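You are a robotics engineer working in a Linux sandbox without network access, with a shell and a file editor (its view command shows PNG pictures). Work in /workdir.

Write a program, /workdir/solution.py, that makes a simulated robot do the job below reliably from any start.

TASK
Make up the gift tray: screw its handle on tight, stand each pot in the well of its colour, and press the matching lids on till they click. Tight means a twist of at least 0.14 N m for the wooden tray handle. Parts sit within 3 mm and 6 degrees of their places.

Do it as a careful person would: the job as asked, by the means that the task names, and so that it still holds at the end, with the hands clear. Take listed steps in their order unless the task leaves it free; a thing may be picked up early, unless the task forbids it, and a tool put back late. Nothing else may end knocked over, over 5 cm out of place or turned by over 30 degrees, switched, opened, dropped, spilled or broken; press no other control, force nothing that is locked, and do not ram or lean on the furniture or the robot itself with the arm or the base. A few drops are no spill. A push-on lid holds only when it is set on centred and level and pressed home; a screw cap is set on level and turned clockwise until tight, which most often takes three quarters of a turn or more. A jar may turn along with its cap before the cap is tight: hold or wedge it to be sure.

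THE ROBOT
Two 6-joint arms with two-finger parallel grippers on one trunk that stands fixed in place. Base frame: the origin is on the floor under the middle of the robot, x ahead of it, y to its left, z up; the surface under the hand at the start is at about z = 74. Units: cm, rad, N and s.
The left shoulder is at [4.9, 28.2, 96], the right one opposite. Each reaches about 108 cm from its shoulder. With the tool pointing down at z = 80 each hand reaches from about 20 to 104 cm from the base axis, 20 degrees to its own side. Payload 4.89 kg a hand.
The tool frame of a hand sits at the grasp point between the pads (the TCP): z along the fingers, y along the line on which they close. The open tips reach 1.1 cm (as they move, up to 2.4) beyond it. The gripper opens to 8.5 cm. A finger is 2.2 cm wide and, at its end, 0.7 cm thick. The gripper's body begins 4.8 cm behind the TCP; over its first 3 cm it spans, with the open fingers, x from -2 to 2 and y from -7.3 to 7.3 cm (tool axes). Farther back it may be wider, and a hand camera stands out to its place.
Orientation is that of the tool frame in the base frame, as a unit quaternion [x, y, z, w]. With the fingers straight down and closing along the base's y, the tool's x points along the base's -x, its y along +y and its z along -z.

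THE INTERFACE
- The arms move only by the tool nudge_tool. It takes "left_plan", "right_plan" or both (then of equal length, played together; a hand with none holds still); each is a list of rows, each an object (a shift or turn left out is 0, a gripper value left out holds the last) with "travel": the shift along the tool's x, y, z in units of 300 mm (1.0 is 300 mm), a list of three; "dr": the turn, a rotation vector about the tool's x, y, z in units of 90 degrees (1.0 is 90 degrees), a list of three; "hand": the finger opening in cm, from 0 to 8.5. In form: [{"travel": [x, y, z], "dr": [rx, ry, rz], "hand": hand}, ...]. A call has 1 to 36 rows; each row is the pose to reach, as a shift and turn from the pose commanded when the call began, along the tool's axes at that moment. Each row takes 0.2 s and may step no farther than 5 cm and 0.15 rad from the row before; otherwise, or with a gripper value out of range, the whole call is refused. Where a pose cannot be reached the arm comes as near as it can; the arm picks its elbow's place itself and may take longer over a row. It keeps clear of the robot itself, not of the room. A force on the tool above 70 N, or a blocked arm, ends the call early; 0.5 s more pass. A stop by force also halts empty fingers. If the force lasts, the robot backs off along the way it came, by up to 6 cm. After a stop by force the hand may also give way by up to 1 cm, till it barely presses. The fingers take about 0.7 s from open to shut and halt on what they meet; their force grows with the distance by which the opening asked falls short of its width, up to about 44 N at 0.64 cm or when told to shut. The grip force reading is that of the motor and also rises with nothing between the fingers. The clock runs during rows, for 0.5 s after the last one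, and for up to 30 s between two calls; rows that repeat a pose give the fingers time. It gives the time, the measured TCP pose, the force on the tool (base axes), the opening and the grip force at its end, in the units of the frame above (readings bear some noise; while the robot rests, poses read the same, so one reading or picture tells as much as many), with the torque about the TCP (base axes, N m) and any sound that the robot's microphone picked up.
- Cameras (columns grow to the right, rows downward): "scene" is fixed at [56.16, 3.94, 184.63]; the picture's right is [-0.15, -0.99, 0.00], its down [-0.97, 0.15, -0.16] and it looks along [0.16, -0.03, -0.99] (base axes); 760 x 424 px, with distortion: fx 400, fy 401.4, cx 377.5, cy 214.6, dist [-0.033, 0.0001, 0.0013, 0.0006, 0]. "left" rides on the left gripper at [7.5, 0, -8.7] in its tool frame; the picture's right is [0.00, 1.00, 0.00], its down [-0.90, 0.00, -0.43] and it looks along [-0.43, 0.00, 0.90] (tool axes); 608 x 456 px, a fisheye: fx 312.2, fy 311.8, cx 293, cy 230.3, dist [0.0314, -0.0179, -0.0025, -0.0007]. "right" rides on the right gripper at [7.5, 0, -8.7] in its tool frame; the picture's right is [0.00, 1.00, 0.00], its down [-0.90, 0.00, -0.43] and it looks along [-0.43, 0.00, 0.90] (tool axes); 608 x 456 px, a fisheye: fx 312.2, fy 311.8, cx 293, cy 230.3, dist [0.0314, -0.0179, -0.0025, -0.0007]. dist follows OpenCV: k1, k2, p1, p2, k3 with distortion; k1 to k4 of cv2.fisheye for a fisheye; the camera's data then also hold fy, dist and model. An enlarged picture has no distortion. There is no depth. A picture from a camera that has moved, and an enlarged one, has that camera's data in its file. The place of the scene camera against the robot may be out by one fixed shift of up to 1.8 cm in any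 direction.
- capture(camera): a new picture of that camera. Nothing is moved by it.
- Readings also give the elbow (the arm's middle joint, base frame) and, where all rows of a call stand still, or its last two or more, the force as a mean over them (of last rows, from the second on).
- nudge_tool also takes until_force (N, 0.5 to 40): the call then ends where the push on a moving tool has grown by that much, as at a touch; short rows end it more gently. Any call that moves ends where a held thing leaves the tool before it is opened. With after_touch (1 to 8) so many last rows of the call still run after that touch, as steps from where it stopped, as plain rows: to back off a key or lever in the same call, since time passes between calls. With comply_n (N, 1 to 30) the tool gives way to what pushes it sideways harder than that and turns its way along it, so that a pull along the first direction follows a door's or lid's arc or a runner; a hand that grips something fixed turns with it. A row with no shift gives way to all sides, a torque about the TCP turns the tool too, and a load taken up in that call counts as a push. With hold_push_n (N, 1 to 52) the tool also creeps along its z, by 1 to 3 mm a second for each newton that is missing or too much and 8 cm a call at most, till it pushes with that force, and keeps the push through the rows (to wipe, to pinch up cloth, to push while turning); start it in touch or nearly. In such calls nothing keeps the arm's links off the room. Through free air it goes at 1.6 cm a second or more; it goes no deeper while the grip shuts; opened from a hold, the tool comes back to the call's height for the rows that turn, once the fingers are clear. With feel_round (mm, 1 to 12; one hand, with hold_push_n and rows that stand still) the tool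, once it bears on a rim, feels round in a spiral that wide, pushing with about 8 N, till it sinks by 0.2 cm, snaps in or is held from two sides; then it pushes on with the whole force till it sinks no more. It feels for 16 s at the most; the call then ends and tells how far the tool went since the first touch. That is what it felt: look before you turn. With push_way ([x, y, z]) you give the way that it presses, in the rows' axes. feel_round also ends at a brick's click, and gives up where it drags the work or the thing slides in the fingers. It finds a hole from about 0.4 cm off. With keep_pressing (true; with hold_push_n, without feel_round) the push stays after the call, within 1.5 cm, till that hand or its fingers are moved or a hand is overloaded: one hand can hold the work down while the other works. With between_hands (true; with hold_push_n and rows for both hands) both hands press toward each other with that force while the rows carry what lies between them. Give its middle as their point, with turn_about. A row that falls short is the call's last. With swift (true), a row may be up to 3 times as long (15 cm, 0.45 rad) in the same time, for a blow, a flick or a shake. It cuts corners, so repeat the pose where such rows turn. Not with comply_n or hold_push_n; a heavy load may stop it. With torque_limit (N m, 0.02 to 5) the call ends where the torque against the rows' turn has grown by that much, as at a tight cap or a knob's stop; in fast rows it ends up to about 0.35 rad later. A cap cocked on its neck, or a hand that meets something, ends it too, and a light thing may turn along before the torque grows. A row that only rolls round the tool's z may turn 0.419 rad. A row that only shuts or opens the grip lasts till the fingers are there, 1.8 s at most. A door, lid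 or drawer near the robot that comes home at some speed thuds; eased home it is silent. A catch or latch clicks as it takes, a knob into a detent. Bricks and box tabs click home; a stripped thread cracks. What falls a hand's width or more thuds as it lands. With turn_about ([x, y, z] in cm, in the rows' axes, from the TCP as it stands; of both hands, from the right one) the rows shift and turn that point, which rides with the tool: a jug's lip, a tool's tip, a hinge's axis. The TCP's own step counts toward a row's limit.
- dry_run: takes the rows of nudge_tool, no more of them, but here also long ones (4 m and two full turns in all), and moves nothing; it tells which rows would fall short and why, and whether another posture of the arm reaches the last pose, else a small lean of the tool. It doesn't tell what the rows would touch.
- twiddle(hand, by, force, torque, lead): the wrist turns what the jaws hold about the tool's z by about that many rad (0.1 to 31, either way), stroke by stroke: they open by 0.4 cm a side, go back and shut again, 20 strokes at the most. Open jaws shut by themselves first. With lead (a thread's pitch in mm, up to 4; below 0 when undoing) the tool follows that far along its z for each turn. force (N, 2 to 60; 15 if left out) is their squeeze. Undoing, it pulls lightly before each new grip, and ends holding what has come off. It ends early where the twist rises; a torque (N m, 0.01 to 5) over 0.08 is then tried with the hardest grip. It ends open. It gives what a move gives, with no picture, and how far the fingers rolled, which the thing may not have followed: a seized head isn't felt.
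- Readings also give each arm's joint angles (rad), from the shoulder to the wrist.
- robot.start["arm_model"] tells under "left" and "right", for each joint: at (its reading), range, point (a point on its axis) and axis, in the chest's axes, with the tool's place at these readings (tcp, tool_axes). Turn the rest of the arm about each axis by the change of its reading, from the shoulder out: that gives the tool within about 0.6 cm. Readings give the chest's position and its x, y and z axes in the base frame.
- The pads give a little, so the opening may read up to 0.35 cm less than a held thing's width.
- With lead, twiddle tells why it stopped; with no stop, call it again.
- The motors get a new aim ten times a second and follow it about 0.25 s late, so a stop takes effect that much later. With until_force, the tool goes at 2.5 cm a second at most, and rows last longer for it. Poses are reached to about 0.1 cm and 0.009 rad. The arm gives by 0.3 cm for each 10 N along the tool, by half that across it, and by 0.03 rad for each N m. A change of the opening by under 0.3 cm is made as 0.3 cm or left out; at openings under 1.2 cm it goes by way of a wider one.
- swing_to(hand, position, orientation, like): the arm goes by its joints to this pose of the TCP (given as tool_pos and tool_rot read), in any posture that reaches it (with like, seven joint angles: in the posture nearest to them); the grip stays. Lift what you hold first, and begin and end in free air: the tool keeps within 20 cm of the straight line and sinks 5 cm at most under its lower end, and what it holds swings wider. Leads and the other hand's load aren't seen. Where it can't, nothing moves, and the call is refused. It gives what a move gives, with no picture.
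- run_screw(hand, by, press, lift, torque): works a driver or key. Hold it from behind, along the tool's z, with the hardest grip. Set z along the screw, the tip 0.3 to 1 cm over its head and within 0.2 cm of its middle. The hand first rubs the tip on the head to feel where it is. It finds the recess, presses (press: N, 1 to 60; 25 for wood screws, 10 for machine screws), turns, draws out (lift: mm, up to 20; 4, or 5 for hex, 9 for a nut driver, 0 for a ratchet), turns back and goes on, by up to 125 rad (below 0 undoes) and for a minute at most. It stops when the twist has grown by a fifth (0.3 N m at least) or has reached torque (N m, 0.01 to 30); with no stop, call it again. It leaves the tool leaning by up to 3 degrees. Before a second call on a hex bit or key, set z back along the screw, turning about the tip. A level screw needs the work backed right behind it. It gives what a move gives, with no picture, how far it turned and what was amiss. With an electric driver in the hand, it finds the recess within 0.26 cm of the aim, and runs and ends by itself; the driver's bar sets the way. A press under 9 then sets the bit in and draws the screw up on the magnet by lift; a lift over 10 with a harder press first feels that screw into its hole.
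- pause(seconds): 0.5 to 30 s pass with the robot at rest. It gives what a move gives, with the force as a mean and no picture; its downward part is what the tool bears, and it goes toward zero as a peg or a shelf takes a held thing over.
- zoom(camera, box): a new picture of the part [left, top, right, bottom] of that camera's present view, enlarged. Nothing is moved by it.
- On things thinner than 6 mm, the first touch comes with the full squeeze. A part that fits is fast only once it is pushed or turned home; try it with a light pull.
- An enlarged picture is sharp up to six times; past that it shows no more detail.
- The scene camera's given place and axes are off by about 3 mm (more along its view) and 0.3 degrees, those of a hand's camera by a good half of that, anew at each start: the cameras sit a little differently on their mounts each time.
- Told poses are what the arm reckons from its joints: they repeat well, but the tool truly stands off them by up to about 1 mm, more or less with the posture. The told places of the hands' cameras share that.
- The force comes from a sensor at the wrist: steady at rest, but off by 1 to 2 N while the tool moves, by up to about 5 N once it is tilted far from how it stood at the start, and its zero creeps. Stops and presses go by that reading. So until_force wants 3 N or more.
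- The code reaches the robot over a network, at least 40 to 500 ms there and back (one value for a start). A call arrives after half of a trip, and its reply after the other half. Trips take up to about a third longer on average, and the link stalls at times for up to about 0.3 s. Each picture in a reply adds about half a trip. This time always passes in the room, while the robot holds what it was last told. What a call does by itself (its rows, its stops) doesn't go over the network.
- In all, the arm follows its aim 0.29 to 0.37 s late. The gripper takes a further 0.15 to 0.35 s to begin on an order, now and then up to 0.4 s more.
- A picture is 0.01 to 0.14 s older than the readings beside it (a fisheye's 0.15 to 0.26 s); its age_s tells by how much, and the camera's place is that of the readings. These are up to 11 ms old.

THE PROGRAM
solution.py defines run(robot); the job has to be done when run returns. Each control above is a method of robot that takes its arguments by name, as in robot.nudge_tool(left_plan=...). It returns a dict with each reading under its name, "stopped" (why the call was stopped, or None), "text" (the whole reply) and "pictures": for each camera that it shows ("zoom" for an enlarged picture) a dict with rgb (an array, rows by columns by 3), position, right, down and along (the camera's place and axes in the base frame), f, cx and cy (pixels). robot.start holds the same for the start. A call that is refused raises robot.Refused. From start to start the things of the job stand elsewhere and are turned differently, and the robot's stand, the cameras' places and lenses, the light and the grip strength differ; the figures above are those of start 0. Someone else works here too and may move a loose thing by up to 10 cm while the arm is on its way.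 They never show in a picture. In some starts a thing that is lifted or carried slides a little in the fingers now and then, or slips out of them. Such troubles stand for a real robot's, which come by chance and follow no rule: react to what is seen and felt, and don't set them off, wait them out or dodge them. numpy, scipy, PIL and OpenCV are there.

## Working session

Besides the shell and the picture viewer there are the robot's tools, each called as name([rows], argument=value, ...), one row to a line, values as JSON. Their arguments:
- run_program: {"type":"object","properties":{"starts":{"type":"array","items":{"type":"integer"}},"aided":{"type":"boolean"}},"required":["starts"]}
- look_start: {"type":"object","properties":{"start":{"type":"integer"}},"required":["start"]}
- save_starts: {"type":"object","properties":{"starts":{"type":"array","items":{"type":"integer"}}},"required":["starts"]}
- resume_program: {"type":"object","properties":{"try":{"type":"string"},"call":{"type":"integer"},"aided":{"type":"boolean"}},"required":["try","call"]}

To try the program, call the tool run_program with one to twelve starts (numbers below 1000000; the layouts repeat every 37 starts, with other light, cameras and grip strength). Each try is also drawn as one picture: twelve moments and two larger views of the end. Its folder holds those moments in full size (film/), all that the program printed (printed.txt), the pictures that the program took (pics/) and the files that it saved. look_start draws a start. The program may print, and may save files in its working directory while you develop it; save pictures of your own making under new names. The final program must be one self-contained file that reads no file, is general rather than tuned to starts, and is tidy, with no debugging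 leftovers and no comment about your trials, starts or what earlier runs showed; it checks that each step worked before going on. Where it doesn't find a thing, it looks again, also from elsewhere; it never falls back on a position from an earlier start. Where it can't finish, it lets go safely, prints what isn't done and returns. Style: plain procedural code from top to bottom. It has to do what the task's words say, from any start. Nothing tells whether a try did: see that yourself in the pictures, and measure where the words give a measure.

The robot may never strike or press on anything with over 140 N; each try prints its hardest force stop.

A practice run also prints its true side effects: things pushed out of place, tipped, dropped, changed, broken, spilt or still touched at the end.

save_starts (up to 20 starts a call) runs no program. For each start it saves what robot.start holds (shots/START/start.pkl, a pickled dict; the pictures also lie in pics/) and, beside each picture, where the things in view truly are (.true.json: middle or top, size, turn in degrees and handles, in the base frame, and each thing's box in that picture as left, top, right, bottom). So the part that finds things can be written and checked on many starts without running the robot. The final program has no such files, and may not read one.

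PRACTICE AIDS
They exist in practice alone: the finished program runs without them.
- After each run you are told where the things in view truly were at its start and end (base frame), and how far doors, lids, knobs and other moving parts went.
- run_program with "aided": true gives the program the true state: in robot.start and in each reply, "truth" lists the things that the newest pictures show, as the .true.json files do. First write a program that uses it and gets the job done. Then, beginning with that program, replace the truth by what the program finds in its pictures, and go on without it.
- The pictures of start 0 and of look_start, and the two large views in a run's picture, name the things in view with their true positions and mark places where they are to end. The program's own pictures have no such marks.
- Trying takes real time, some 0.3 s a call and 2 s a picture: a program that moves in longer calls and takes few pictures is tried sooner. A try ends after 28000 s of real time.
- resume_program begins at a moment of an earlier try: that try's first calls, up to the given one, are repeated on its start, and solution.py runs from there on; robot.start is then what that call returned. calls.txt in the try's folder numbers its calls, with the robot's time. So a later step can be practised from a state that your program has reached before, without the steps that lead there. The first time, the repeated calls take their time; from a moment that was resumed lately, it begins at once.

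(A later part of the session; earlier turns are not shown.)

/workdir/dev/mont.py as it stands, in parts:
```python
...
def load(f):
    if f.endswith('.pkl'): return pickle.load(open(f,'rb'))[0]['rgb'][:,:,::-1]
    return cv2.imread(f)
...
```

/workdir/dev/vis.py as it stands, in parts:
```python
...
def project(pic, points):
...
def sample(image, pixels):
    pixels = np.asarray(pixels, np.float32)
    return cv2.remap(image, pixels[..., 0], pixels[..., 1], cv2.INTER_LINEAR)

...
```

```bash
cd /workdir; ls; ls dev runs; cat dev/lib.py; echo ------; cat dev/vis.py; echo ------; cat dev/cal.py; echo ------; cat dev/kin.py
```

```text
dev
pics
runs
shots
solution.py
start0
tmp
dev:
cal.py
exp1.py
exp2.py
exp3.py
exp4.py
exp5.py
exp6.py
g.py
geo.py
kin.py
lib.py
mont.py
orth.py
t1.py
t2.py
vis.py

runs:
002_start0
003_start0
004_start0
005_start0
006_start0
007_start0
008_start0
009_start0
010_start0
011_start0
012_start16
012_start2
012_start9
import numpy as np, cv2, pickle
from scipy.spatial.transform import Rotation as Rot
R0=np.diag([-1.,1,-1])
G={}
def ori(yaw,tilt):
    return Rot.from_euler('z',yaw).as_matrix()@R0@Rot.from_euler('y',tilt).as_matrix()
def pose(side):
    r=G['r']
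    return np.array(r[side+'_tool_pos']),Rot.from_quat(r[side+'_tool_rot']).as_matrix()
def angles(side):
    p,R=pose(side)
    yaw=np.arctan2(-R[0,1],R[1,1])
    ref=G.get('yaw'+side,0)
    yaw=ref+(yaw-ref+np.pi)%(2*np.pi)-np.pi
    return yaw,np.arctan2(R[2,0],-R[2,2])
def row(p0,Rm,p,R,hand=None):
    d={'travel':[float(v) for v in Rm.T@(p-p0)/30],'dr':[float(v) for v in Rot.from_matrix(Rm.T@R).as_rotvec()/(np.pi/2)]}
    if hand is not None:d['hand']=float(hand)
    return d
def call(name,**k):
    r=getattr(G['robot'],name)(**k)
    if 'left_tool_pos' in r: G['r']=r
    odd={k:v for k,v in r.items() if k not in ('text','pictures','stopped','time_s','truth') and not k.startswith('chest') and not k.endswith(('tool_pos','tool_rot','contact_force','_torque','finger_gap','gripper_force','joint angles','elbow','z of','mean force','pressing with'))}
    if odd and name not in ('zoom','capture'): print('ODD',name,odd)
    return r
def move(side,p,yaw=None,tilt=None,hand=None,step=4.0,hold=0,**k):
    p=np.array(p,float)
    while True:
        p0,Rm=pose(side); y0,t0=angles(side)
        if yaw is None: yaw=y0
        if tilt is None: tilt=t0
        n=int(max(1,np.ceil(np.linalg.norm(p-p0)/step),np.ceil(np.hypot(yaw-y0,tilt-t0)/0.125)))
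        m=min(n,20) if abs(yaw-y0)>2.4 else min(n,36-hold)
        rows=[row(p0,Rm,p0+(p-p0)*i/n,ori(y0+(yaw-y0)*i/n,t0+(tilt-t0)*i/n),hand) for i in range(1,m+1)]
        rows+=rows[-1:]*hold
        r=call('nudge_tool',**{side+'_plan':rows},**k)
        G['yaw'+side]=y0+(yaw-y0)*m/n
        if m==n or r['stopped']: return r
def grip(side,w,n=1):
    return call('nudge_tool',**{side+'_plan':[{'hand':float(w)}]*n})
def show(tag,side):
    r=G['r']
    print(tag,r['time_s'],r[side+'_tool_pos'],np.degrees(angles(side)).round(1),'F',r[side+'_contact_force'],'T',r[side+'_torque'],'gap',r[side+'_finger_gap'],r[side+'_gripper_force'],(r['stopped'] or '')[:70])
def project(pic,P):
    d=np.asarray(P,float)-pic['position']
    x,y,z=d@pic['right'],d@pic['down'],d@pic['along']
    if pic.get('model')=='fisheye':
        r=np.hypot(x,y)+1e-9;th=np.arctan2(r,z);k=pic['dist']
        s=th*(1+k[0]*th**2+k[1]*th**4+k[2]*th**6+k[3]*th**8)/r
        u,v=x*s,y*s
    else:
        u,v=x/z,y/z
        if 'dist' in pic:
            k=pic['dist'];r2=u*u+v*v;s=1+k[0]*r2+k[1]*r2**2+k[4]*r2**3
            u,v=u*s+2*k[2]*u*v+k[3]*(r2+2*u*u),v*s+k[2]*(r2+2*v*v)+2*k[3]*u*v
    return np.stack([pic['f']*u+pic['cx'],pic.get('fy',pic['f'])*v+pic['cy']],-1)
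def shot(cam,P=None,rad=4,name=None):
    if P is None:
        pic=call('capture',camera=cam)['pictures'][cam]
    else:
        base=dict(G['robot'].start['pictures'].get(cam) or G.get('pic'+cam) or G.setdefault('pic'+cam,call('capture',camera=cam)['pictures'][cam]))
        if cam!='scene':
            p,R=pose(cam)
            base.update(position=p+R@[7.5,0,-8.7],right=R@[0,1,0],down=R@[-.9035,0,-.4286],along=R@[-.4286,0,.9035])
        c=project(base,P); h=rad*base['f']/np.linalg.norm(np.array(P)-base['position'])
        H,W=base['rgb'].shape[:2]
        box=[int(max(0,c[0]-h)),int(max(0,c[1]-h)),int(min(W,c[0]+h)),int(min(H,c[1]+h))]
        pic=call('zoom',camera=cam,box=box)['pictures']['zoom']
    if name: pickle.dump((pic,{k:v for k,v in G['r'].items() if k!='pictures'}),open(name+'.pkl','wb'))
    return pic
def begin(robot):
    G['robot']=robot;G['r']=robot.start
------
import itertools
import cv2
import numpy as np
from scipy.spatial.transform import Rotation
X, Y, Z = np.eye(3)
HANDLE = np.array([(0, 1.5), (1.6, 1.5), (2.25, .88), (5.1, .8), (6.95, 1.0), (7.75, 1.6), (9.45, 1.6), (9.8, 1.4), (10.1, .7)])
LID = np.array([(0, 2.72), (1.05, 2.72), (1.2, 2.6)])

def turn(axis, angle):
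    return Rotation.from_rotvec(np.multiply.outer(angle, axis)).as_matrix()

def project(pic, points):
    ray = np.asarray(points, float) - pic['position']
    x, y, z = ray @ pic['right'], ray @ pic['down'], ray @ pic['along']
    if pic.get('model') == 'fisheye':
        r = np.hypot(x, y) + 1e-9
        angle = np.arctan2(r, z)
        scale = angle * np.polyval([*pic['dist'][::-1], 1], angle ** 2) / r
        u, v = x * scale, y * scale
    else:
        z = np.maximum(z, 1e-3)
        u, v = x / z, y / z
        if 'dist' in pic:
            k1, k2, p1, p2, k3 = pic['dist']
            r2 = u * u + v * v
            scale = np.polyval([k3, k2, k1, 1], r2)
            u, v = (u * scale + 2 * p1 * u * v + p2 * (r2 + 2 * u * u),
                    v * scale + 2 * p2 * u * v + p1 * (r2 + 2 * v * v))
    return np.stack([pic['f'] * u + pic['cx'], pic.get('fy', pic['f']) * v + pic['cy']], -1)

def sample(image, pixels):
    pixels = np.asarray(pixels, np.float32)
    return cv2.remap(image, pixels[..., 0], pixels[..., 1], cv2.INTER_LINEAR)

def circle(radius, centre=(0, 0, 0), count=48):
    a = np.arange(count) * 2 * np.pi / count
    return centre + radius * np.stack([np.cos(a), np.sin(a), 0 * a], -1)

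def circles(specs):
    def contour(pic, origin, axes):
        points, normals = [], []
        for radius, centre, count in specs:
            ring = circle(radius, centre, count)
            pixels = project(pic, origin + ring @ axes.T)
            along = np.roll(pixels, -1, 0) - np.roll(pixels, 1, 0)
            points.append(ring)
            normals.append(along[:, ::-1] * [1, -1])
        return np.vstack(points), np.vstack(normals)
    return contour

def solid(profile):
    heights = np.union1d(profile[:, 0], np.arange(0, profile[-1, 0], .15))
    return np.array([circle(np.interp(h, *profile.T), (0, 0, h), 90) for h in heights])

def shadow(pic, rings):
    mask = np.zeros(pic['rgb'].shape[:2], np.uint8)
    pixels = np.round(np.clip(project(pic, rings), -5000, 5000) * 8).astype(np.int32)
    for low, high in zip(pixels, pixels[1:]):
        cv2.fillConvexPoly(mask, cv2.convexHull(np.vstack([low, high])), 1, shift=3)
    return mask

def outline(profile):
    rings = solid(profile)
    def contour(pic, origin, axes):
        soft = cv2.GaussianBlur(shadow(pic, origin + rings @ axes.T).astype(np.float32), (0, 0), 2)
        pixels = project(pic, origin + rings @ axes.T)
        normals = np.stack([sample(cv2.Sobel(soft, -1, *d), pixels) for d in ((1, 0), (0, 1))], -1)
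        depth = sample(soft, pixels)
        rim = np.argwhere((depth < .72) & (np.linalg.norm(normals, axis=-1) > .5))
        rim = rim[np.argsort(depth[tuple(rim.T)])]
        cell = pic['f'] * .2 / np.linalg.norm(origin - pic['position'])
        keep = tuple(rim[np.unique(pixels[tuple(rim.T)] // cell, axis=0, return_index=True)[1]].T)
        return rings[keep], normals[keep]
    return contour

def slopes(pic, blur):
    smooth = cv2.GaussianBlur(np.log(pic['rgb'].astype(np.float32) + 25), (0, 0), blur)
    return [cv2.Sobel(smooth, -1, *d, scale=blur * 2.5 / 8) for d in ((1, 0), (0, 1))]

def match(pic, contour, origin, axes, shifts, turns=(), steps=(.15, .05, .015), hidden=None, pivot=np.zeros(3)):
    origin = np.array(origin, float)
    spans = [span for _, span in [*shifts, *turns]]
    for step in steps:
        points, normals = contour(pic, origin, axes)
        if hidden is not None and len(points):
            free = sample(hidden, project(pic, origin + points @ axes.T)[None])[0] == 0
            points, normals = points[free], normals[free]
        if len(points) < 12:
            return origin, axes, 0.
        normals = (normals / np.linalg.norm(normals, axis=1)[:, None]).astype(np.float32)
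        lever = np.sqrt(np.mean(np.sum((points - pivot) ** 2, 1)))
        sizes = [step] * len(shifts) + [step / lever] * len(turns)
        grid = np.array(list(itertools.product(*[np.arange(-np.ceil(s / d), np.ceil(s / d) + 1) * d for s, d in zip(spans, sizes)])))
        turned = np.tile(axes, (len(grid), 1, 1))
        for (axis, _), angles in zip(turns, grid.T[len(shifts):]):
            turned = turn(axis, angles) @ turned
        origins = origin + axes @ pivot - turned @ pivot + grid[:, :len(shifts)] @ np.array([d for d, _ in shifts])
        gx, gy = slopes(pic, max(1.2, .6 * step * pic['f'] / np.linalg.norm(origin - pic['position'])))
        scores = []
        for part in np.array_split(np.arange(len(grid)), len(grid) // 4000 + 1):
            pixels = project(pic, origins[part, None] + points @ turned[part].transpose(0, 2, 1))
            a, b = sample(gx, pixels), sample(gy, pixels)
            across = np.linalg.norm(a * normals[:, :1] + b * normals[:, 1:], axis=-1)
            along = np.linalg.norm(b * normals[:, :1] - a * normals[:, 1:], axis=-1)
            scores.append(np.mean((across - along) / (across + along + .15), 1))
        scores = np.concatenate(scores)
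        origin, axes = origins[scores.argmax()], turned[scores.argmax()]
        spans = [1.3 * d for d in sizes]
    return origin, axes, float(scores.max())
------
from scipy.optimize import least_squares
def ring_points(radius): return circle(radius,count=8)
DOTS=circles([(.95,c,20) for c in ring_points(4.54)])
DOT=circles([(.95,(0,0,0),40)])
def corrected(pic,d):
    B=np.stack([pic['right'],pic['down'],pic['along']],1)
    B2=B@Rotation.from_rotvec(d[3:]).as_matrix()
    return dict(pic,position=pic['position']+B@d[:3],right=B2[:,0],down=B2[:,1],along=B2[:,2])
def calibrate(pics,centre,yaw):
    obs=[]
    for pic in pics:
        o,A,s=match(pic,DOTS,centre,turn(Z,yaw),[(X,2.5),(Y,2.5)],[(Z,.1)],steps=(.3,.1))
        f=[match(pic,DOT,o+A@c,A,[(X,.4),(Y,.4)],steps=(.08,.02,.005)) for c in ring_points(4.54)]
        obs.append((pic,np.array([project(pic,a[0]) for a in f]),np.array([a[2]>.35 for a in f])))
    def res(x):
        P=x[6:9]+ring_points(4.54)@turn(Z,x[9]).T
        return np.concatenate([((project(corrected(p,x[:6]),P)-u)[ok]/p['f']*np.linalg.norm(p['position']-x[6:9])/.02).ravel() for p,u,ok in obs]+[x[:6]/[.2,.2,.2,.005,.005,.005]])
    s=least_squares(res,[0]*6+[*centre,yaw],loss='soft_l1',x_scale=[1,1,1,.05,.05,.05,1,1,1,.2])
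    print('cal',s.x.round(4),np.std(s.fun).round(2),[ok.sum() for _,_,ok in obs])
    return s.x
------
import numpy as np, pickle, json
from scipy.spatial.transform import Rotation as Rot
R0=np.diag([-1.,1,-1])
def ori(yaw,tilt):
    return Rot.from_euler('z',yaw).as_matrix()@R0@Rot.from_euler('y',tilt).as_matrix()
def fk(m,q):
    R=np.eye(3);t=np.zeros(3)
    for a,p,q0,qq in zip(m['axis'],m['point'],m['at'],q):
        a=np.array(a);p=np.array(p)
        r=Rot.from_rotvec(a*(qq-q0)).as_matrix()
        t=t+R@(p-r@p);R=R@r
    return R@np.array(m['tcp'])+t+[0,0,96],R@np.array(m['tool_axes']).T
def ik(side,p,R):
    s=1 if side=='left' else -1
    M=np.diag([1,s,1.])
    w=M@(p-24.2*R[:,2])-[6,42,96]; z=M@R[:,2]; x=M@R[:,0]
    r=np.hypot(w[0],w[1])
    az=np.arctan2(w[1],w[0])+np.arcsin(13.4/r)
    f=np.array([np.cos(az),np.sin(az),0]);l=np.array([-np.sin(az),np.cos(az),0])
    a5=np.cross(z,l); n=np.linalg.norm(a5); a5/=n
    w1=w-10*a5
    d=np.hypot(w1@f,w1[2])
    roll=np.arctan2(np.cross(-a5,x)@z,-a5@x)
    return 81.7-d,roll,-az,np.arccos(-z@l)
if __name__=='__main__':
    s=pickle.load(open('shots/0/start.pkl','rb'))
    rng=np.random.default_rng(0)
    for side in ('left','right'):
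        m=s['arm_model'][side]
        for k in range(3):
            q=np.array(m['at'])+rng.normal(size=7)*0.3;q[2]=0
            p,R=fk(m,q)
            print(q.round(2),np.round(ik(side,p,R),2), 81.7-np.sqrt(42.5**2+39.2**2+2*42.5*39.2*np.cos(q[3])))
    def mintilt(side,p,yaws,marg=1.5):
        for t in range(0,61,5):
            for sg in (1,-1):
                if sg<0 and t>15: continue
                for y in yaws:
                    a=ik(side,np.array(p),ori(y,sg*np.radians(t)))
                    if a[0]>marg and abs(a[1])<2.9: return sg*t
        return 99
    for i in range(20):
        d={t['name']:t for t in json.load(open(f'shots/{i}/pics/000_scene.true.json'))['things']}
        for c in ('left','right'):
            d.update({t['name']:t for t in json.load(open(f'shots/{i}/pics/000_{c}.true.json'))['things']})
        tr=d['wooden gift tray'];c=np.array(tr['centre'][:2])
        print(i,c,'stud margin',[round(ik(sd,np.array([*c,84]),R0)[0],1) for sd in ('left','right')])
        for sd in ('left','right'):
            out=[]
            for k in range(8):
                a=np.radians(tr['yaw']+90+45*k)
                p=[*(c+8.3*np.array([np.cos(a),np.sin(a)])),81]
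                yaws=[a+np.pi/2+np.radians(e)+h for e in (-25,0,25) for h in (0,np.pi)]
                out.append(mintilt(sd,p,yaws))
            kind='band' if sd=='left' else 'lid'
            print('   ',sd,out,kind,[mintilt(sd,[*t['centre'][:2],78],np.radians(np.arange(0,360,15))) for n,t in d.items() if kind in n])
```

```bash
cd /workdir; cat dev/geo.py; echo -----; cat dev/mont.py; echo -----; cat dev/t1.py; echo ----; cat dev/exp4.py; echo ----; cat dev/exp5.py; echo ----; cat dev/exp6.py; nproc; free -g
```

```text
import sys; sys.path.insert(0,'dev')
from lib import *
from scipy.optimize import least_squares
from scipy.ndimage import gaussian_filter1d
def load(f): return pickle.load(open(f,'rb'))[0]
def sample(pic,uv):
    uv=uv.astype(np.float32)
    return cv2.remap(pic['rgb'].astype(np.float32),uv[...,0],uv[...,1],cv2.INTER_LINEAR,borderValue=(np.nan,)*3)
def circ(c,r,n=60):
    a=np.arange(n)*2*np.pi/n
    return np.asarray(c)+r*np.stack([np.cos(a),np.sin(a),0*a],-1), np.stack([-np.sin(a),np.cos(a),0*a],-1)
def edges(pic,P,T,reach):
    u=project(pic,P);t=project(pic,P+.01*T)-u;t/=np.linalg.norm(t,axis=1)[:,None];n=t[:,::-1]*[1,-1]
    o=np.arange(-reach,reach+.1,.5)
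    pr=sample(pic,u[:,None]+o[None,:,None]*n[:,None])
    g=np.linalg.norm(gaussian_filter1d(pr,2.5,axis=1,order=1),axis=2)
    ok=np.isfinite(g).all(1);g=np.nan_to_num(g)
    k=np.clip(g.argmax(1),1,len(o)-2);i=np.arange(len(k))
    a,b,c=g[i,k-1],g[i,k],g[i,k+1]
    d=o[k]+.25*np.clip((a-c)/(a-2*b+c-1e-9),-2,2)
    return u+d[:,None]*n,n,ok&(b>1)
def cam(pic,d):
    B=np.stack([pic['right'],pic['down'],pic['along']],1)
    B2=B@Rot.from_rotvec(d[3:]).as_matrix()
    return dict(pic,position=pic['position']+B@d[:3],right=B2[:,0],down=B2[:,1],along=B2[:,2])
def ortho(pic,c,half,res=.02):
    a=np.arange(-half,half,res)
    X,Y=np.meshgrid(a,-a)
    return np.nan_to_num(sample(pic,project(pic,np.stack([X+c[0],Y+c[1],0*X+c[2]],-1)))).astype(np.uint8)
def fit(pics,model,x0,reaches,prior=None):
    x=np.array(x0,float)
    for reach in reaches:
        obs=[edges(*m,reach) for m in model(x)]
        def res(x):
            out=[(((project(m[0],m[1])-q)*n).sum(1))[ok] for m,(q,n,ok) in zip(model(x),obs)]
            if prior: out.append(prior(x))
            return np.concatenate(out)
        s=least_squares(res,x,loss='cauchy',f_scale=reach/8);x=s.x
    return x,np.median(abs(s.fun))
if __name__=='__main__':
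    R='runs/003_start0/'
    pics=[load(R+f'tray{i}.pkl') for i in range(4)]
    def dots(x):
        L=[circ([x[0]+x[4]*np.cos(x[3]+k*np.pi/4),x[1]+x[4]*np.sin(x[3]+k*np.pi/4),x[2]],x[5],30) for k in range(8)]
        return np.vstack([l[0] for l in L]),np.vstack([l[1] for l in L])
    x,e=fit(pics,lambda x:[(cam(p,x[6:12]),*dots(x)) for p in pics],[85.1,.3,76,np.radians(-1),4.4,.9,0,0,0,0,0,0],[20,14,8,5,5],lambda x:x[6:12]/[.2,.2,.2,.003,.003,.003])
    print(x.round(4),e); d=x[6:12]; np.save('tmp/d.npy',x)
    for p in pics:
        y,e=fit(pics,lambda y:[(cam(p,d),*dots([*y,*x[4:6]]))],x[:4],[8,5]);print(y.round(3),e)
    def wells(y):
        L=[circ([x[0]+y[0]*np.cos(x[3]+k*np.pi/4),x[1]+y[0]*np.sin(x[3]+k*np.pi/4),y[2]],y[1],30) for k in range(8)]
        return np.vstack([l[0] for l in L]),np.vstack([l[1] for l in L])
    print('floor',fit(pics,lambda y:[(cam(p,d),*wells(y)) for p in pics],[8.3,2.0,75],[20,14,8,5,5]))
    ims=[ortho(cam(pics[2],d),[x[0],x[1],x[2]],13.5,.03)]
    cv2.imwrite('tmp/a.png',ims[0][:,:,::-1])
    st=[load(R+f'stud{i}.pkl') for i in range(4)]
    print('stud top',fit(st,lambda y:[(cam(p,d),*circ(y[:3],y[3])) for p in st],[x[0],x[1],77.4,.14],[14,8,5,5]))
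    p=cam(load(R+'pot0.pkl'),d)
    y,e=fit([p],lambda y:[(p,*circ([y[0],y[1],78.2],y[2]))],[66.7,13.1,1.1],[30,14,8,5]);print('disc',y,e)
    o=ortho(p,[y[0],y[1],78.2],3,.01);cv2.imwrite('tmp/b.png',o[:,:,::-1])
    pol=cv2.warpPolar(o.astype(np.float32),(300,360),(300,300),300,cv2.INTER_LINEAR).mean(2)
    print([(r,int(np.median(pol[:,r]))) for r in range(205,250,2)])
-----
import sys,pickle,cv2,numpy as np
def load(f):
    if f.endswith('.pkl'): return pickle.load(open(f,'rb'))[0]['rgb'][:,:,::-1]
    return cv2.imread(f)
out,cols,size=sys.argv[1],int(sys.argv[2]),int(sys.argv[3])
ims=[]
for f in sys.argv[4:]:
    im=load(f);s=size/max(im.shape[:2]);im=cv2.resize(im,None,fx=s,fy=s,interpolation=cv2.INTER_AREA)
    im=np.ascontiguousarray(im);cv2.putText(im,f.split('/')[-1][:-4],(4,16),0,.5,(0,255,255),1);ims.append(im)
h=max(i.shape[0] for i in ims);w=max(i.shape[1] for i in ims)
ims=[cv2.copyMakeBorder(i,0,h-i.shape[0],0,w-i.shape[1],0) for i in ims]
while len(ims)%cols: ims.append(ims[0]*0)
cv2.imwrite(out,np.vstack([np.hstack(ims[j:j+cols]) for j in range(0,len(ims),cols)]))
-----
import sys,time,pickle; sys.path.insert(0,'dev')
from vis import *
from geo import cam
d=np.load('tmp/d.npy')[6:]
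def ld(f,cal=False):
    p,r=pickle.load(open(f,'rb'))
    return (cam(p,d) if cal else p),r
def draw(pic,con,o,A):
    im=(255*(pic['rgb'][:,:,::-1]/255.)**.7).astype(np.uint8).copy()
    P,_=con(pic,o,A)
    for u in project(pic,o+P@A.T): cv2.circle(im,tuple(np.round(u*8).astype(int)),10,(0,255,255),-1,cv2.LINE_AA,3)
    return cv2.resize(cv2.copyMakeBorder(im,0,max(0,608-im.shape[0]),0,max(0,608-im.shape[1]),0),(500,500),interpolation=cv2.INTER_AREA)
if __name__=='__main__':
  ims=[]
  disc=circles([(1.1,(0,0,0),40)]);rim=circles([(2.2,(0,0,0),48),(2.375,(0,0,0),48)]);pot=circles([(1.1,(0,0,0),40),(2.2,(0,0,0),40),(2.375,(0,0,0),40)])
  for f,c in (('003_start0/pot0',[66.7,13.1,78.2]),('004_start0/p0',[64,26.9,78.2]),('004_start0/p3',[79.1,6.4,78.95]),('004_start0/p2',[79.1,6.4,81.8])):
    p,r=ld('runs/'+f+'.pkl',True)
    for con in (disc,rim,pot):
        t=time.time();o,A,s=match(p,con,c,np.eye(3),[(X,1),(Y,1),(Z,.3)]);print(f,o.round(3),round(s,2),round(time.time()-t,2))
    t=time.time();o,A,s=match(p,pot,c,np.eye(3),[(X,1),(Y,.5),(Z,.6)],[(Y,.2)]);print(f,o.round(3),A[:,2].round(3),round(s,2),round(time.time()-t,2))
    ims.append(draw(p,pot,o,A))
  lid=outline(LID)
  for f,c in (('003_start0/lid0',[74.8,-18.3,74]),('004_start0/l0',[64.3,-12.7,74]),('004_start0/l3',[79.1,6.4,78])):
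    p,r=ld('runs/'+f+'.pkl')
    t=time.time();o,A,s=match(p,lid,c,np.eye(3),[(X,1),(Y,1),(Z,.5)]);print(f,o.round(3),round(s,2),round(time.time()-t,2))
    ims.append(draw(p,lid,o,A))
  h=outline(HANDLE)
  for f in ('h0','h2'):
    p,r=ld('runs/003_start0/'+f+'.pkl')
    A=turn(Z,np.radians(200))@turn(Y,np.pi/2-.012)
    t=time.time();o,A,s=match(p,h,[67.4,-22.8,75.5],A,[(X,1),(Y,1)],[(Z,.15)],pivot=5*Z);print(f,o.round(3),A[:,2].round(3),round(s,2),round(time.time()-t,2))
    ims.append(draw(p,h,o,A))
  cv2.imwrite('tmp/a.png',np.vstack([np.hstack(ims[j:j+3]) for j in (0,3,6)]))
----
def run(robot):
    begin(robot)
    rd=np.radians
    call('pause',seconds=.5)
    T=np.array([85.05,.3,76.05]);a=-.212+rd(157.5)
    y=a-np.pi;t=rd(-30);R=ori(y,t)
    s=T+11.3*np.array([np.cos(a),np.sin(a),0])
    p=s-2.38*R[:,2]-1.1*R[:,0]
    move('left',p+[-5,3,14],y,t,hand=0);move('left',p+[0,0,1.]);move('left',p-[0,0,1],until_force=4,step=.2);show('touch','left')
    call('nudge_tool',left_plan=[{}]*8,hold_push_n=20,keep_pressing=True,push_way=[float(v) for v in -R[2]]);show('press','left')
    move('right',T+[0,0,9.5],rd(25),0,step=1.5);show('down','right')
    for tq in (.2,.25,.3):
        r=call('twiddle',hand='right',by=6,force=15,torque=tq,lead=1);show('tw','right');show('  ','left')
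    move('right',T+[0,0,9.5],rd(60),0,step=1.5);call('pause',seconds=.5);show('free','right')
    grip('right',0,4);show('grip','right')
    for i in range(14):
        call('nudge_tool',right_plan=[{'dr':[0,0,.02]}]*3);show('turn','right')
    show('  ','left')
    grip('right',5,4)
----
def run(robot):
    begin(robot)
    rd=np.radians
    call('pause',seconds=.5)
    d=np.array([-6.88e-02,1.81e-01,1.072e-01,3.7e-03,2e-03,-7.9e-03])
    L=outline(np.array([(0,2.73),(1.1,2.73),(1.22,2.62)]))
    t=rd(20);y=rd(-145)
    move('right',[85,-39,90],y,0,hand=7);move('right',[96,-39,82],y,t)
    pic=corrected(shot('right',[97,-39,74.6],4.5,name='l0'),d)
    o,A,s=match(pic,L,[97,-39,74.05],np.eye(3),[(X,1),(Y,1)]);print(o,s)
    R=ori(y,t);fw=np.array([R[0,2],R[1,2],0]);fw/=np.linalg.norm(fw)
    corner=o+[0,0,.15]-.8*fw
    p=corner-2.0*R[:,2]+1.1*R[:,0]
    move('right',p+[0,0,2]);move('right',p,step=.7,until_force=5);show('down','right')
    grip('right',4.9,4);show('grip','right')
    p0,Rm=pose('right');oh,Ah=Rm.T@(o-p0),Rm.T@A
    def inhand(n):
        p0,Rm=pose('right')
        pic=corrected(shot('right',p0+Rm@oh,4.5,name=n),d)
        o,A,s=match(pic,L,p0+Rm@oh,Rm@Ah,[(Rm[:,0],.6),(Rm[:,1],.2),(Rm[:,2],.6)],[(Rm[:,1],.15)]);print(n,(Rm.T@(o-p0)).round(3),A[:,2].round(3),s)
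        return Rm.T@(o-p0),Rm.T@A
    print(oh);inhand('l1')
    move('right',p+[-3,0,15]);W=np.array([79.1,6.35,78.0])
    move('right',W+[0,0,15]);move('right',W+[0,0,6]-R@oh,y,t)
    oh,Ah=inhand('l2')
    pic=corrected(shot('right',W+[0,0,1],4.5,name='l3'),d)
    p0,Rm=pose('right')
    pot=circles([(1.1,(0,0,0),40),(2.2,(0,0,0),40),(2.375,(0,0,0),40)])
    o,A,s=match(pic,pot,W+[0,0,1.05],np.eye(3),[(X,.6),(Y,.6)],hidden=shadow(pic,p0+(oh+solid(LID)@Ah.T)@Rm.T));print('pot',o,s)
    W[:2]=o[:2]
    move('right',W+[0,0,1.5]-R@oh,y,t);move('right',W+[0,0,-.5]-R@oh,y,t,until_force=3,step=.15);show('touch','right')
    p0,Rm=pose('right');print(p0+Rm@oh)
    grip('right',6.4,3);show('open','right')
    move('right',p0+[0,0,3]);grip('right',0,3)
    p=W+[0,0,1.2]-2.38*R[:,2]+1.1*R[:,0]
    move('right',p+[0,0,.6]);move('right',p-[0,0,1],until_force=3,step=.2);show('touch','right')
    for f in (5,8,12,16,22,30,40,50):
        r=call('nudge_tool',right_plan=[{}]*5,hold_push_n=f,keep_pressing=True,push_way=[float(v) for v in -R[2]]);show('p%d'%f,'right')
    move('right',p0+[0,0,4]);move('right',p0+[0,0,4],hand=6.4,hold=3);move('right',p0,step=1);grip('right',5,4);move('right',p0+[0,0,.8],step=.3,hold=3);show('pull','right')
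    shot('right',W,5,name='l4')
----
def run(robot):
    begin(robot)
    move('right',[36,-46,102],0,0); move('left',[36,46,102],0,0)
    tiles=[]
    for x in (0,370):
        for y in (0,206):
            tiles.append(call('zoom',camera='scene',box=[x,y,x+390,y+218])['pictures']['zoom'])
    pickle.dump(tiles,open('tiles.pkl','wb'))
    t=[t for t in robot.start['truth'] if 'band' in t['name']]
    t=min(t,key=lambda t:np.hypot(t['centre'][0]-66,t['centre'][1]-30));p=np.array(t['centre'])
    move('left',[60,30,98],0,0);shot('left',name='wide')
    if abs(robot.start['left_tool_pos'][0]-69.55)<.1:
        move('left',p+[0,0,8],0,0,hand=6.4);move('left',p+[0,0,2.5],step=1,until_force=5)
        for w in (4.7,4.4,4.1,3.8,3.4,0):
            grip('left',w,4);show('w%g'%w,'left')
        shot('left',p,4,name='crush')
        grip('left',6.4,4);move('left',p+[0,0,8]);shot('left',p,4,name='after')
2
               total        used        free      shared  buff/cache   available
Mem:               3           0           3           0           0           3
Swap:              0           0           0
```

View /workdir/start0/pics/000_scene.png

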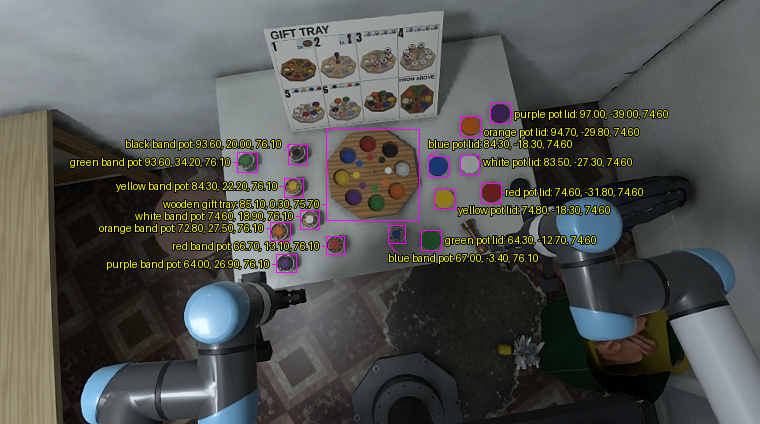

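```bash
cd /workdir; cat > dev/t3.py <<'E'
import sys,pickle; sys.path.insert(0,'dev')
from vis import *
ims=[]
for s in (2,9,16):
    tiles=pickle.load(open(f'runs/012_start{s}/tiles.pkl','rb'))
    for t in tiles: print({k:(v if k!='rgb' else v.shape) for k,v in t.items()})
    xs=np.arange(120,48,-1/8);ys=np.arange(62,-66,-1/8)
    P=np.stack([*np.meshgrid(xs,ys,indexing='ij'),np.full((len(xs),len(ys)),75.)],-1)
    acc=0;w=0
    for t in tiles:
        u=project(t,P);H,W=t['rgb'].shape[:2]
        m=np.clip(np.minimum(np.minimum(u[...,0],W-1-u[...,0]),np.minimum(u[...,1],H-1-u[...,1])),0,20)[...,None]
        acc=acc+m*sample(t['rgb'].astype(np.float32),u);w=w+m
    ims.append((acc/(w+1e-6)).astype(np.uint8)[:,:,::-1])
cv2.imwrite('tmp/a.png',np.vstack(ims))
E
python3 dev/t3.py | head -5; python3 dev/mont.py tmp/b.png 3 500 runs/012_start2/crush.pkl runs/012_start2/after.pkl runs/012_start2/wide.pkl; python3 -c "
import pickle
s=pickle.load(open('shots/0/start.pkl','rb'));print(s.keys())
for k,p in s['pictures'].items(): print(k,{a:(b if a!='rgb' else b.shape) for a,b in p.items()})
"; cat shots/0/pics/000_scene.true.json | head -c 1500
```

```text
{'position': array([ 49.32, -15.71, 180.52]), 'right': array([ 0.5682, -0.8229,  0.    ]), 'down': array([-0.7887, -0.5446, -0.2853]), 'along': array([ 0.2348,  0.1621, -0.9584]), 'f': 922.5, 'cx': 733.9, 'cy': 415.1, 'age_s': 0.036, 'rgb': (422, 760, 3)}
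{'position': array([ 49.32, -15.71, 180.52]), 'right': array([ 0.5682, -0.8229,  0.    ]), 'down': array([-0.7887, -0.5446, -0.2853]), 'along': array([ 0.2348,  0.1621, -0.9584]), 'f': 927.6, 'cx': 734.8, 'cy': 17.2, 'age_s': 0.053, 'rgb': (422, 760, 3)}
{'position': array([ 49.32, -15.71, 180.52]), 'right': array([ 0.5682, -0.8229,  0.    ]), 'down': array([-0.7887, -0.5446, -0.2853]), 'along': array([ 0.2348,  0.1621, -0.9584]), 'f': 923.8, 'cx': 17.0, 'cy': 415.1, 'age_s': 0.027, 'rgb': (422, 760, 3)}
{'position': array([ 49.32, -15.71, 180.52]), 'right': array([ 0.5682, -0.8229,  0.    ]), 'down': array([-0.7887, -0.5446, -0.2853]), 'along': array([ 0.2348,  0.1621, -0.9584]), 'f': 929.1, 'cx': 15.9, 'cy': 17.2, 'age_s': 0.044, 'rgb': (422, 760, 3)}
{'position': array([ 38.98,  30.27, 211.25]), 'right': array([-0.5859, -0.8104,  0.    ]), 'down': array([-0.7471,  0.5402, -0.3874]), 'along': array([ 0.314 , -0.227 , -0.9219]), 'f': 1047.4, 'cx': 733.7, 'cy': 414.9, 'age_s': 0.084, 'rgb': (422, 760, 3)}
dict_keys(['stopped', 'text', 'time_s', 'left_tool_pos', 'left_tool_rot', 'left_contact_force', 'left_torque', 'left_finger_gap', 'left_gripper_force', 'left_joint angles', 'left_elbow', 'right_tool_pos', 'right_tool_rot', 'right_contact_force', 'right_torque', 'right_finger_gap', 'right_gripper_force', 'right_joint angles', 'right_elbow', 'chest position', 'chest axes', 'pictures', 'arm_model'])
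scene {'position': array([ 56.16,   3.94, 184.63]), 'right': array([-0.1549, -0.9879,  0.    ]), 'down': array([-0.9746,  0.1528, -0.1638]), 'along': array([ 0.1618, -0.0254, -0.9865]), 'f': 400.0, 'cx': 377.5, 'cy': 214.6, 'fy': 401.4, 'dist': array([-0.033 ,  0.0001,  0.0013,  0.0006,  0.    ]), 'model': 'radial', 'age_s': 0.058, 'rgb': (424, 760, 3)}
right {'position': array([ 51.29, -26.56, 111.01]), 'right': array([0.0023, 1.    , 0.    ]), 'down': array([ 0.9035, -0.0021,  0.4285]), 'along': array([ 0.4285, -0.001 , -0.9035]), 'f': 312.2, 'cx': 293.0, 'cy': 230.3, 'fy': 311.8, 'dist': array([ 0.0314, -0.0179, -0.0025, -0.0007]), 'model': 'fisheye', 'age_s': 0.227, 'rgb': (456, 608, 3)}
left {'position': array([ 47.76,  24.6 , 112.02]), 'right': array([ 2.6e-03,  1.0e+00, -2.0e-04]), 'down': array([ 0.9033, -0.0023,  0.429 ]), 'along': array([ 0.429 , -0.0012, -0.9033]), 'f': 312.2, 'cx': 293.0, 'cy': 230.3, 'fy': 311.8, 'dist': array([ 0.0314, -0.0179, -0.0025, -0.0007]), 'model': 'fisheye', 'age_s': 0.19, 'rgb': (456, 608, 3)}
{"time_s": 0.0, "things": [{"name": "wooden gift tray", "centre": [85.1, 0.3, 75.7], "size": [24.4, 24.4, 3.4], "yaw": 89.0, "tilt": 0, "foot_top_z": [74.0, 77.4], "box": [326, 129, 419, 220]}, {"name": "red band pot", "centre": [66.7, 13.1, 76.1], "size": [4.7, 4.7, 4.2], "yaw": 167.0, "tilt": 0, "foot_top_z": [74.0, 78.2], "box": [326, 236, 344, 254]}, {"name": "blue band pot", "centre": [67.0, -3.4, 76.1], "size": [4.7, 4.7, 4.2], "yaw": -91.0, "tilt": 0, "foot_top_z": [74.0, 78.2], "box": [388, 225, 405, 243]}, {"name": "yellow band pot", "centre": [84.3, 22.2, 76.1], "size": [4.7, 4.7, 4.2], "yaw": -45.0, "tilt": 0, "foot_top_z": [74.0, 78.2], "box": [284, 178, 303, 197]}, {"name": "purple band pot", "centre": [64.0, 26.9, 76.1], "size":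 [4.7, 4.7, 4.2], "yaw": -30.0, "tilt": 0, "foot_top_z": [74.0, 78.2], "box": [276, 254, 296, 272]}, {"name": "green band pot", "centre": [93.6, 34.2, 76.1], "size": [4.7, 4.7, 4.2], "yaw": -36.0, "tilt": 0, "foot_top_z": [74.0, 78.2], "box": [237, 152, 257, 172]}, {"name": "orange band pot", "centre": [72.8, 27.5, 76.1], "size": [4.7, 4.7, 4.2], "yaw": -176.0, "tilt": 0, "foot_top_z": [74.0, 78.2], "box": [270, 222, 290, 240]}, {"name": "white band pot", "centre": [74.6, 18.9, 76.1], "size": [4.7, 4.7, 4.2], "yaw": -15.0, "tilt": 0, "foot_top_z": [74.0, 78.2], "box": [300, 210, 319, 229]}, {"name": "black band pot", "centre": [93.6, 20.0, 76.1], "size": [4.7, 4.7, 4.2], "yaw": 19.0, "tilt": 0, "foot_top_z": [74.0, 78.2], "box": [288, 144
```

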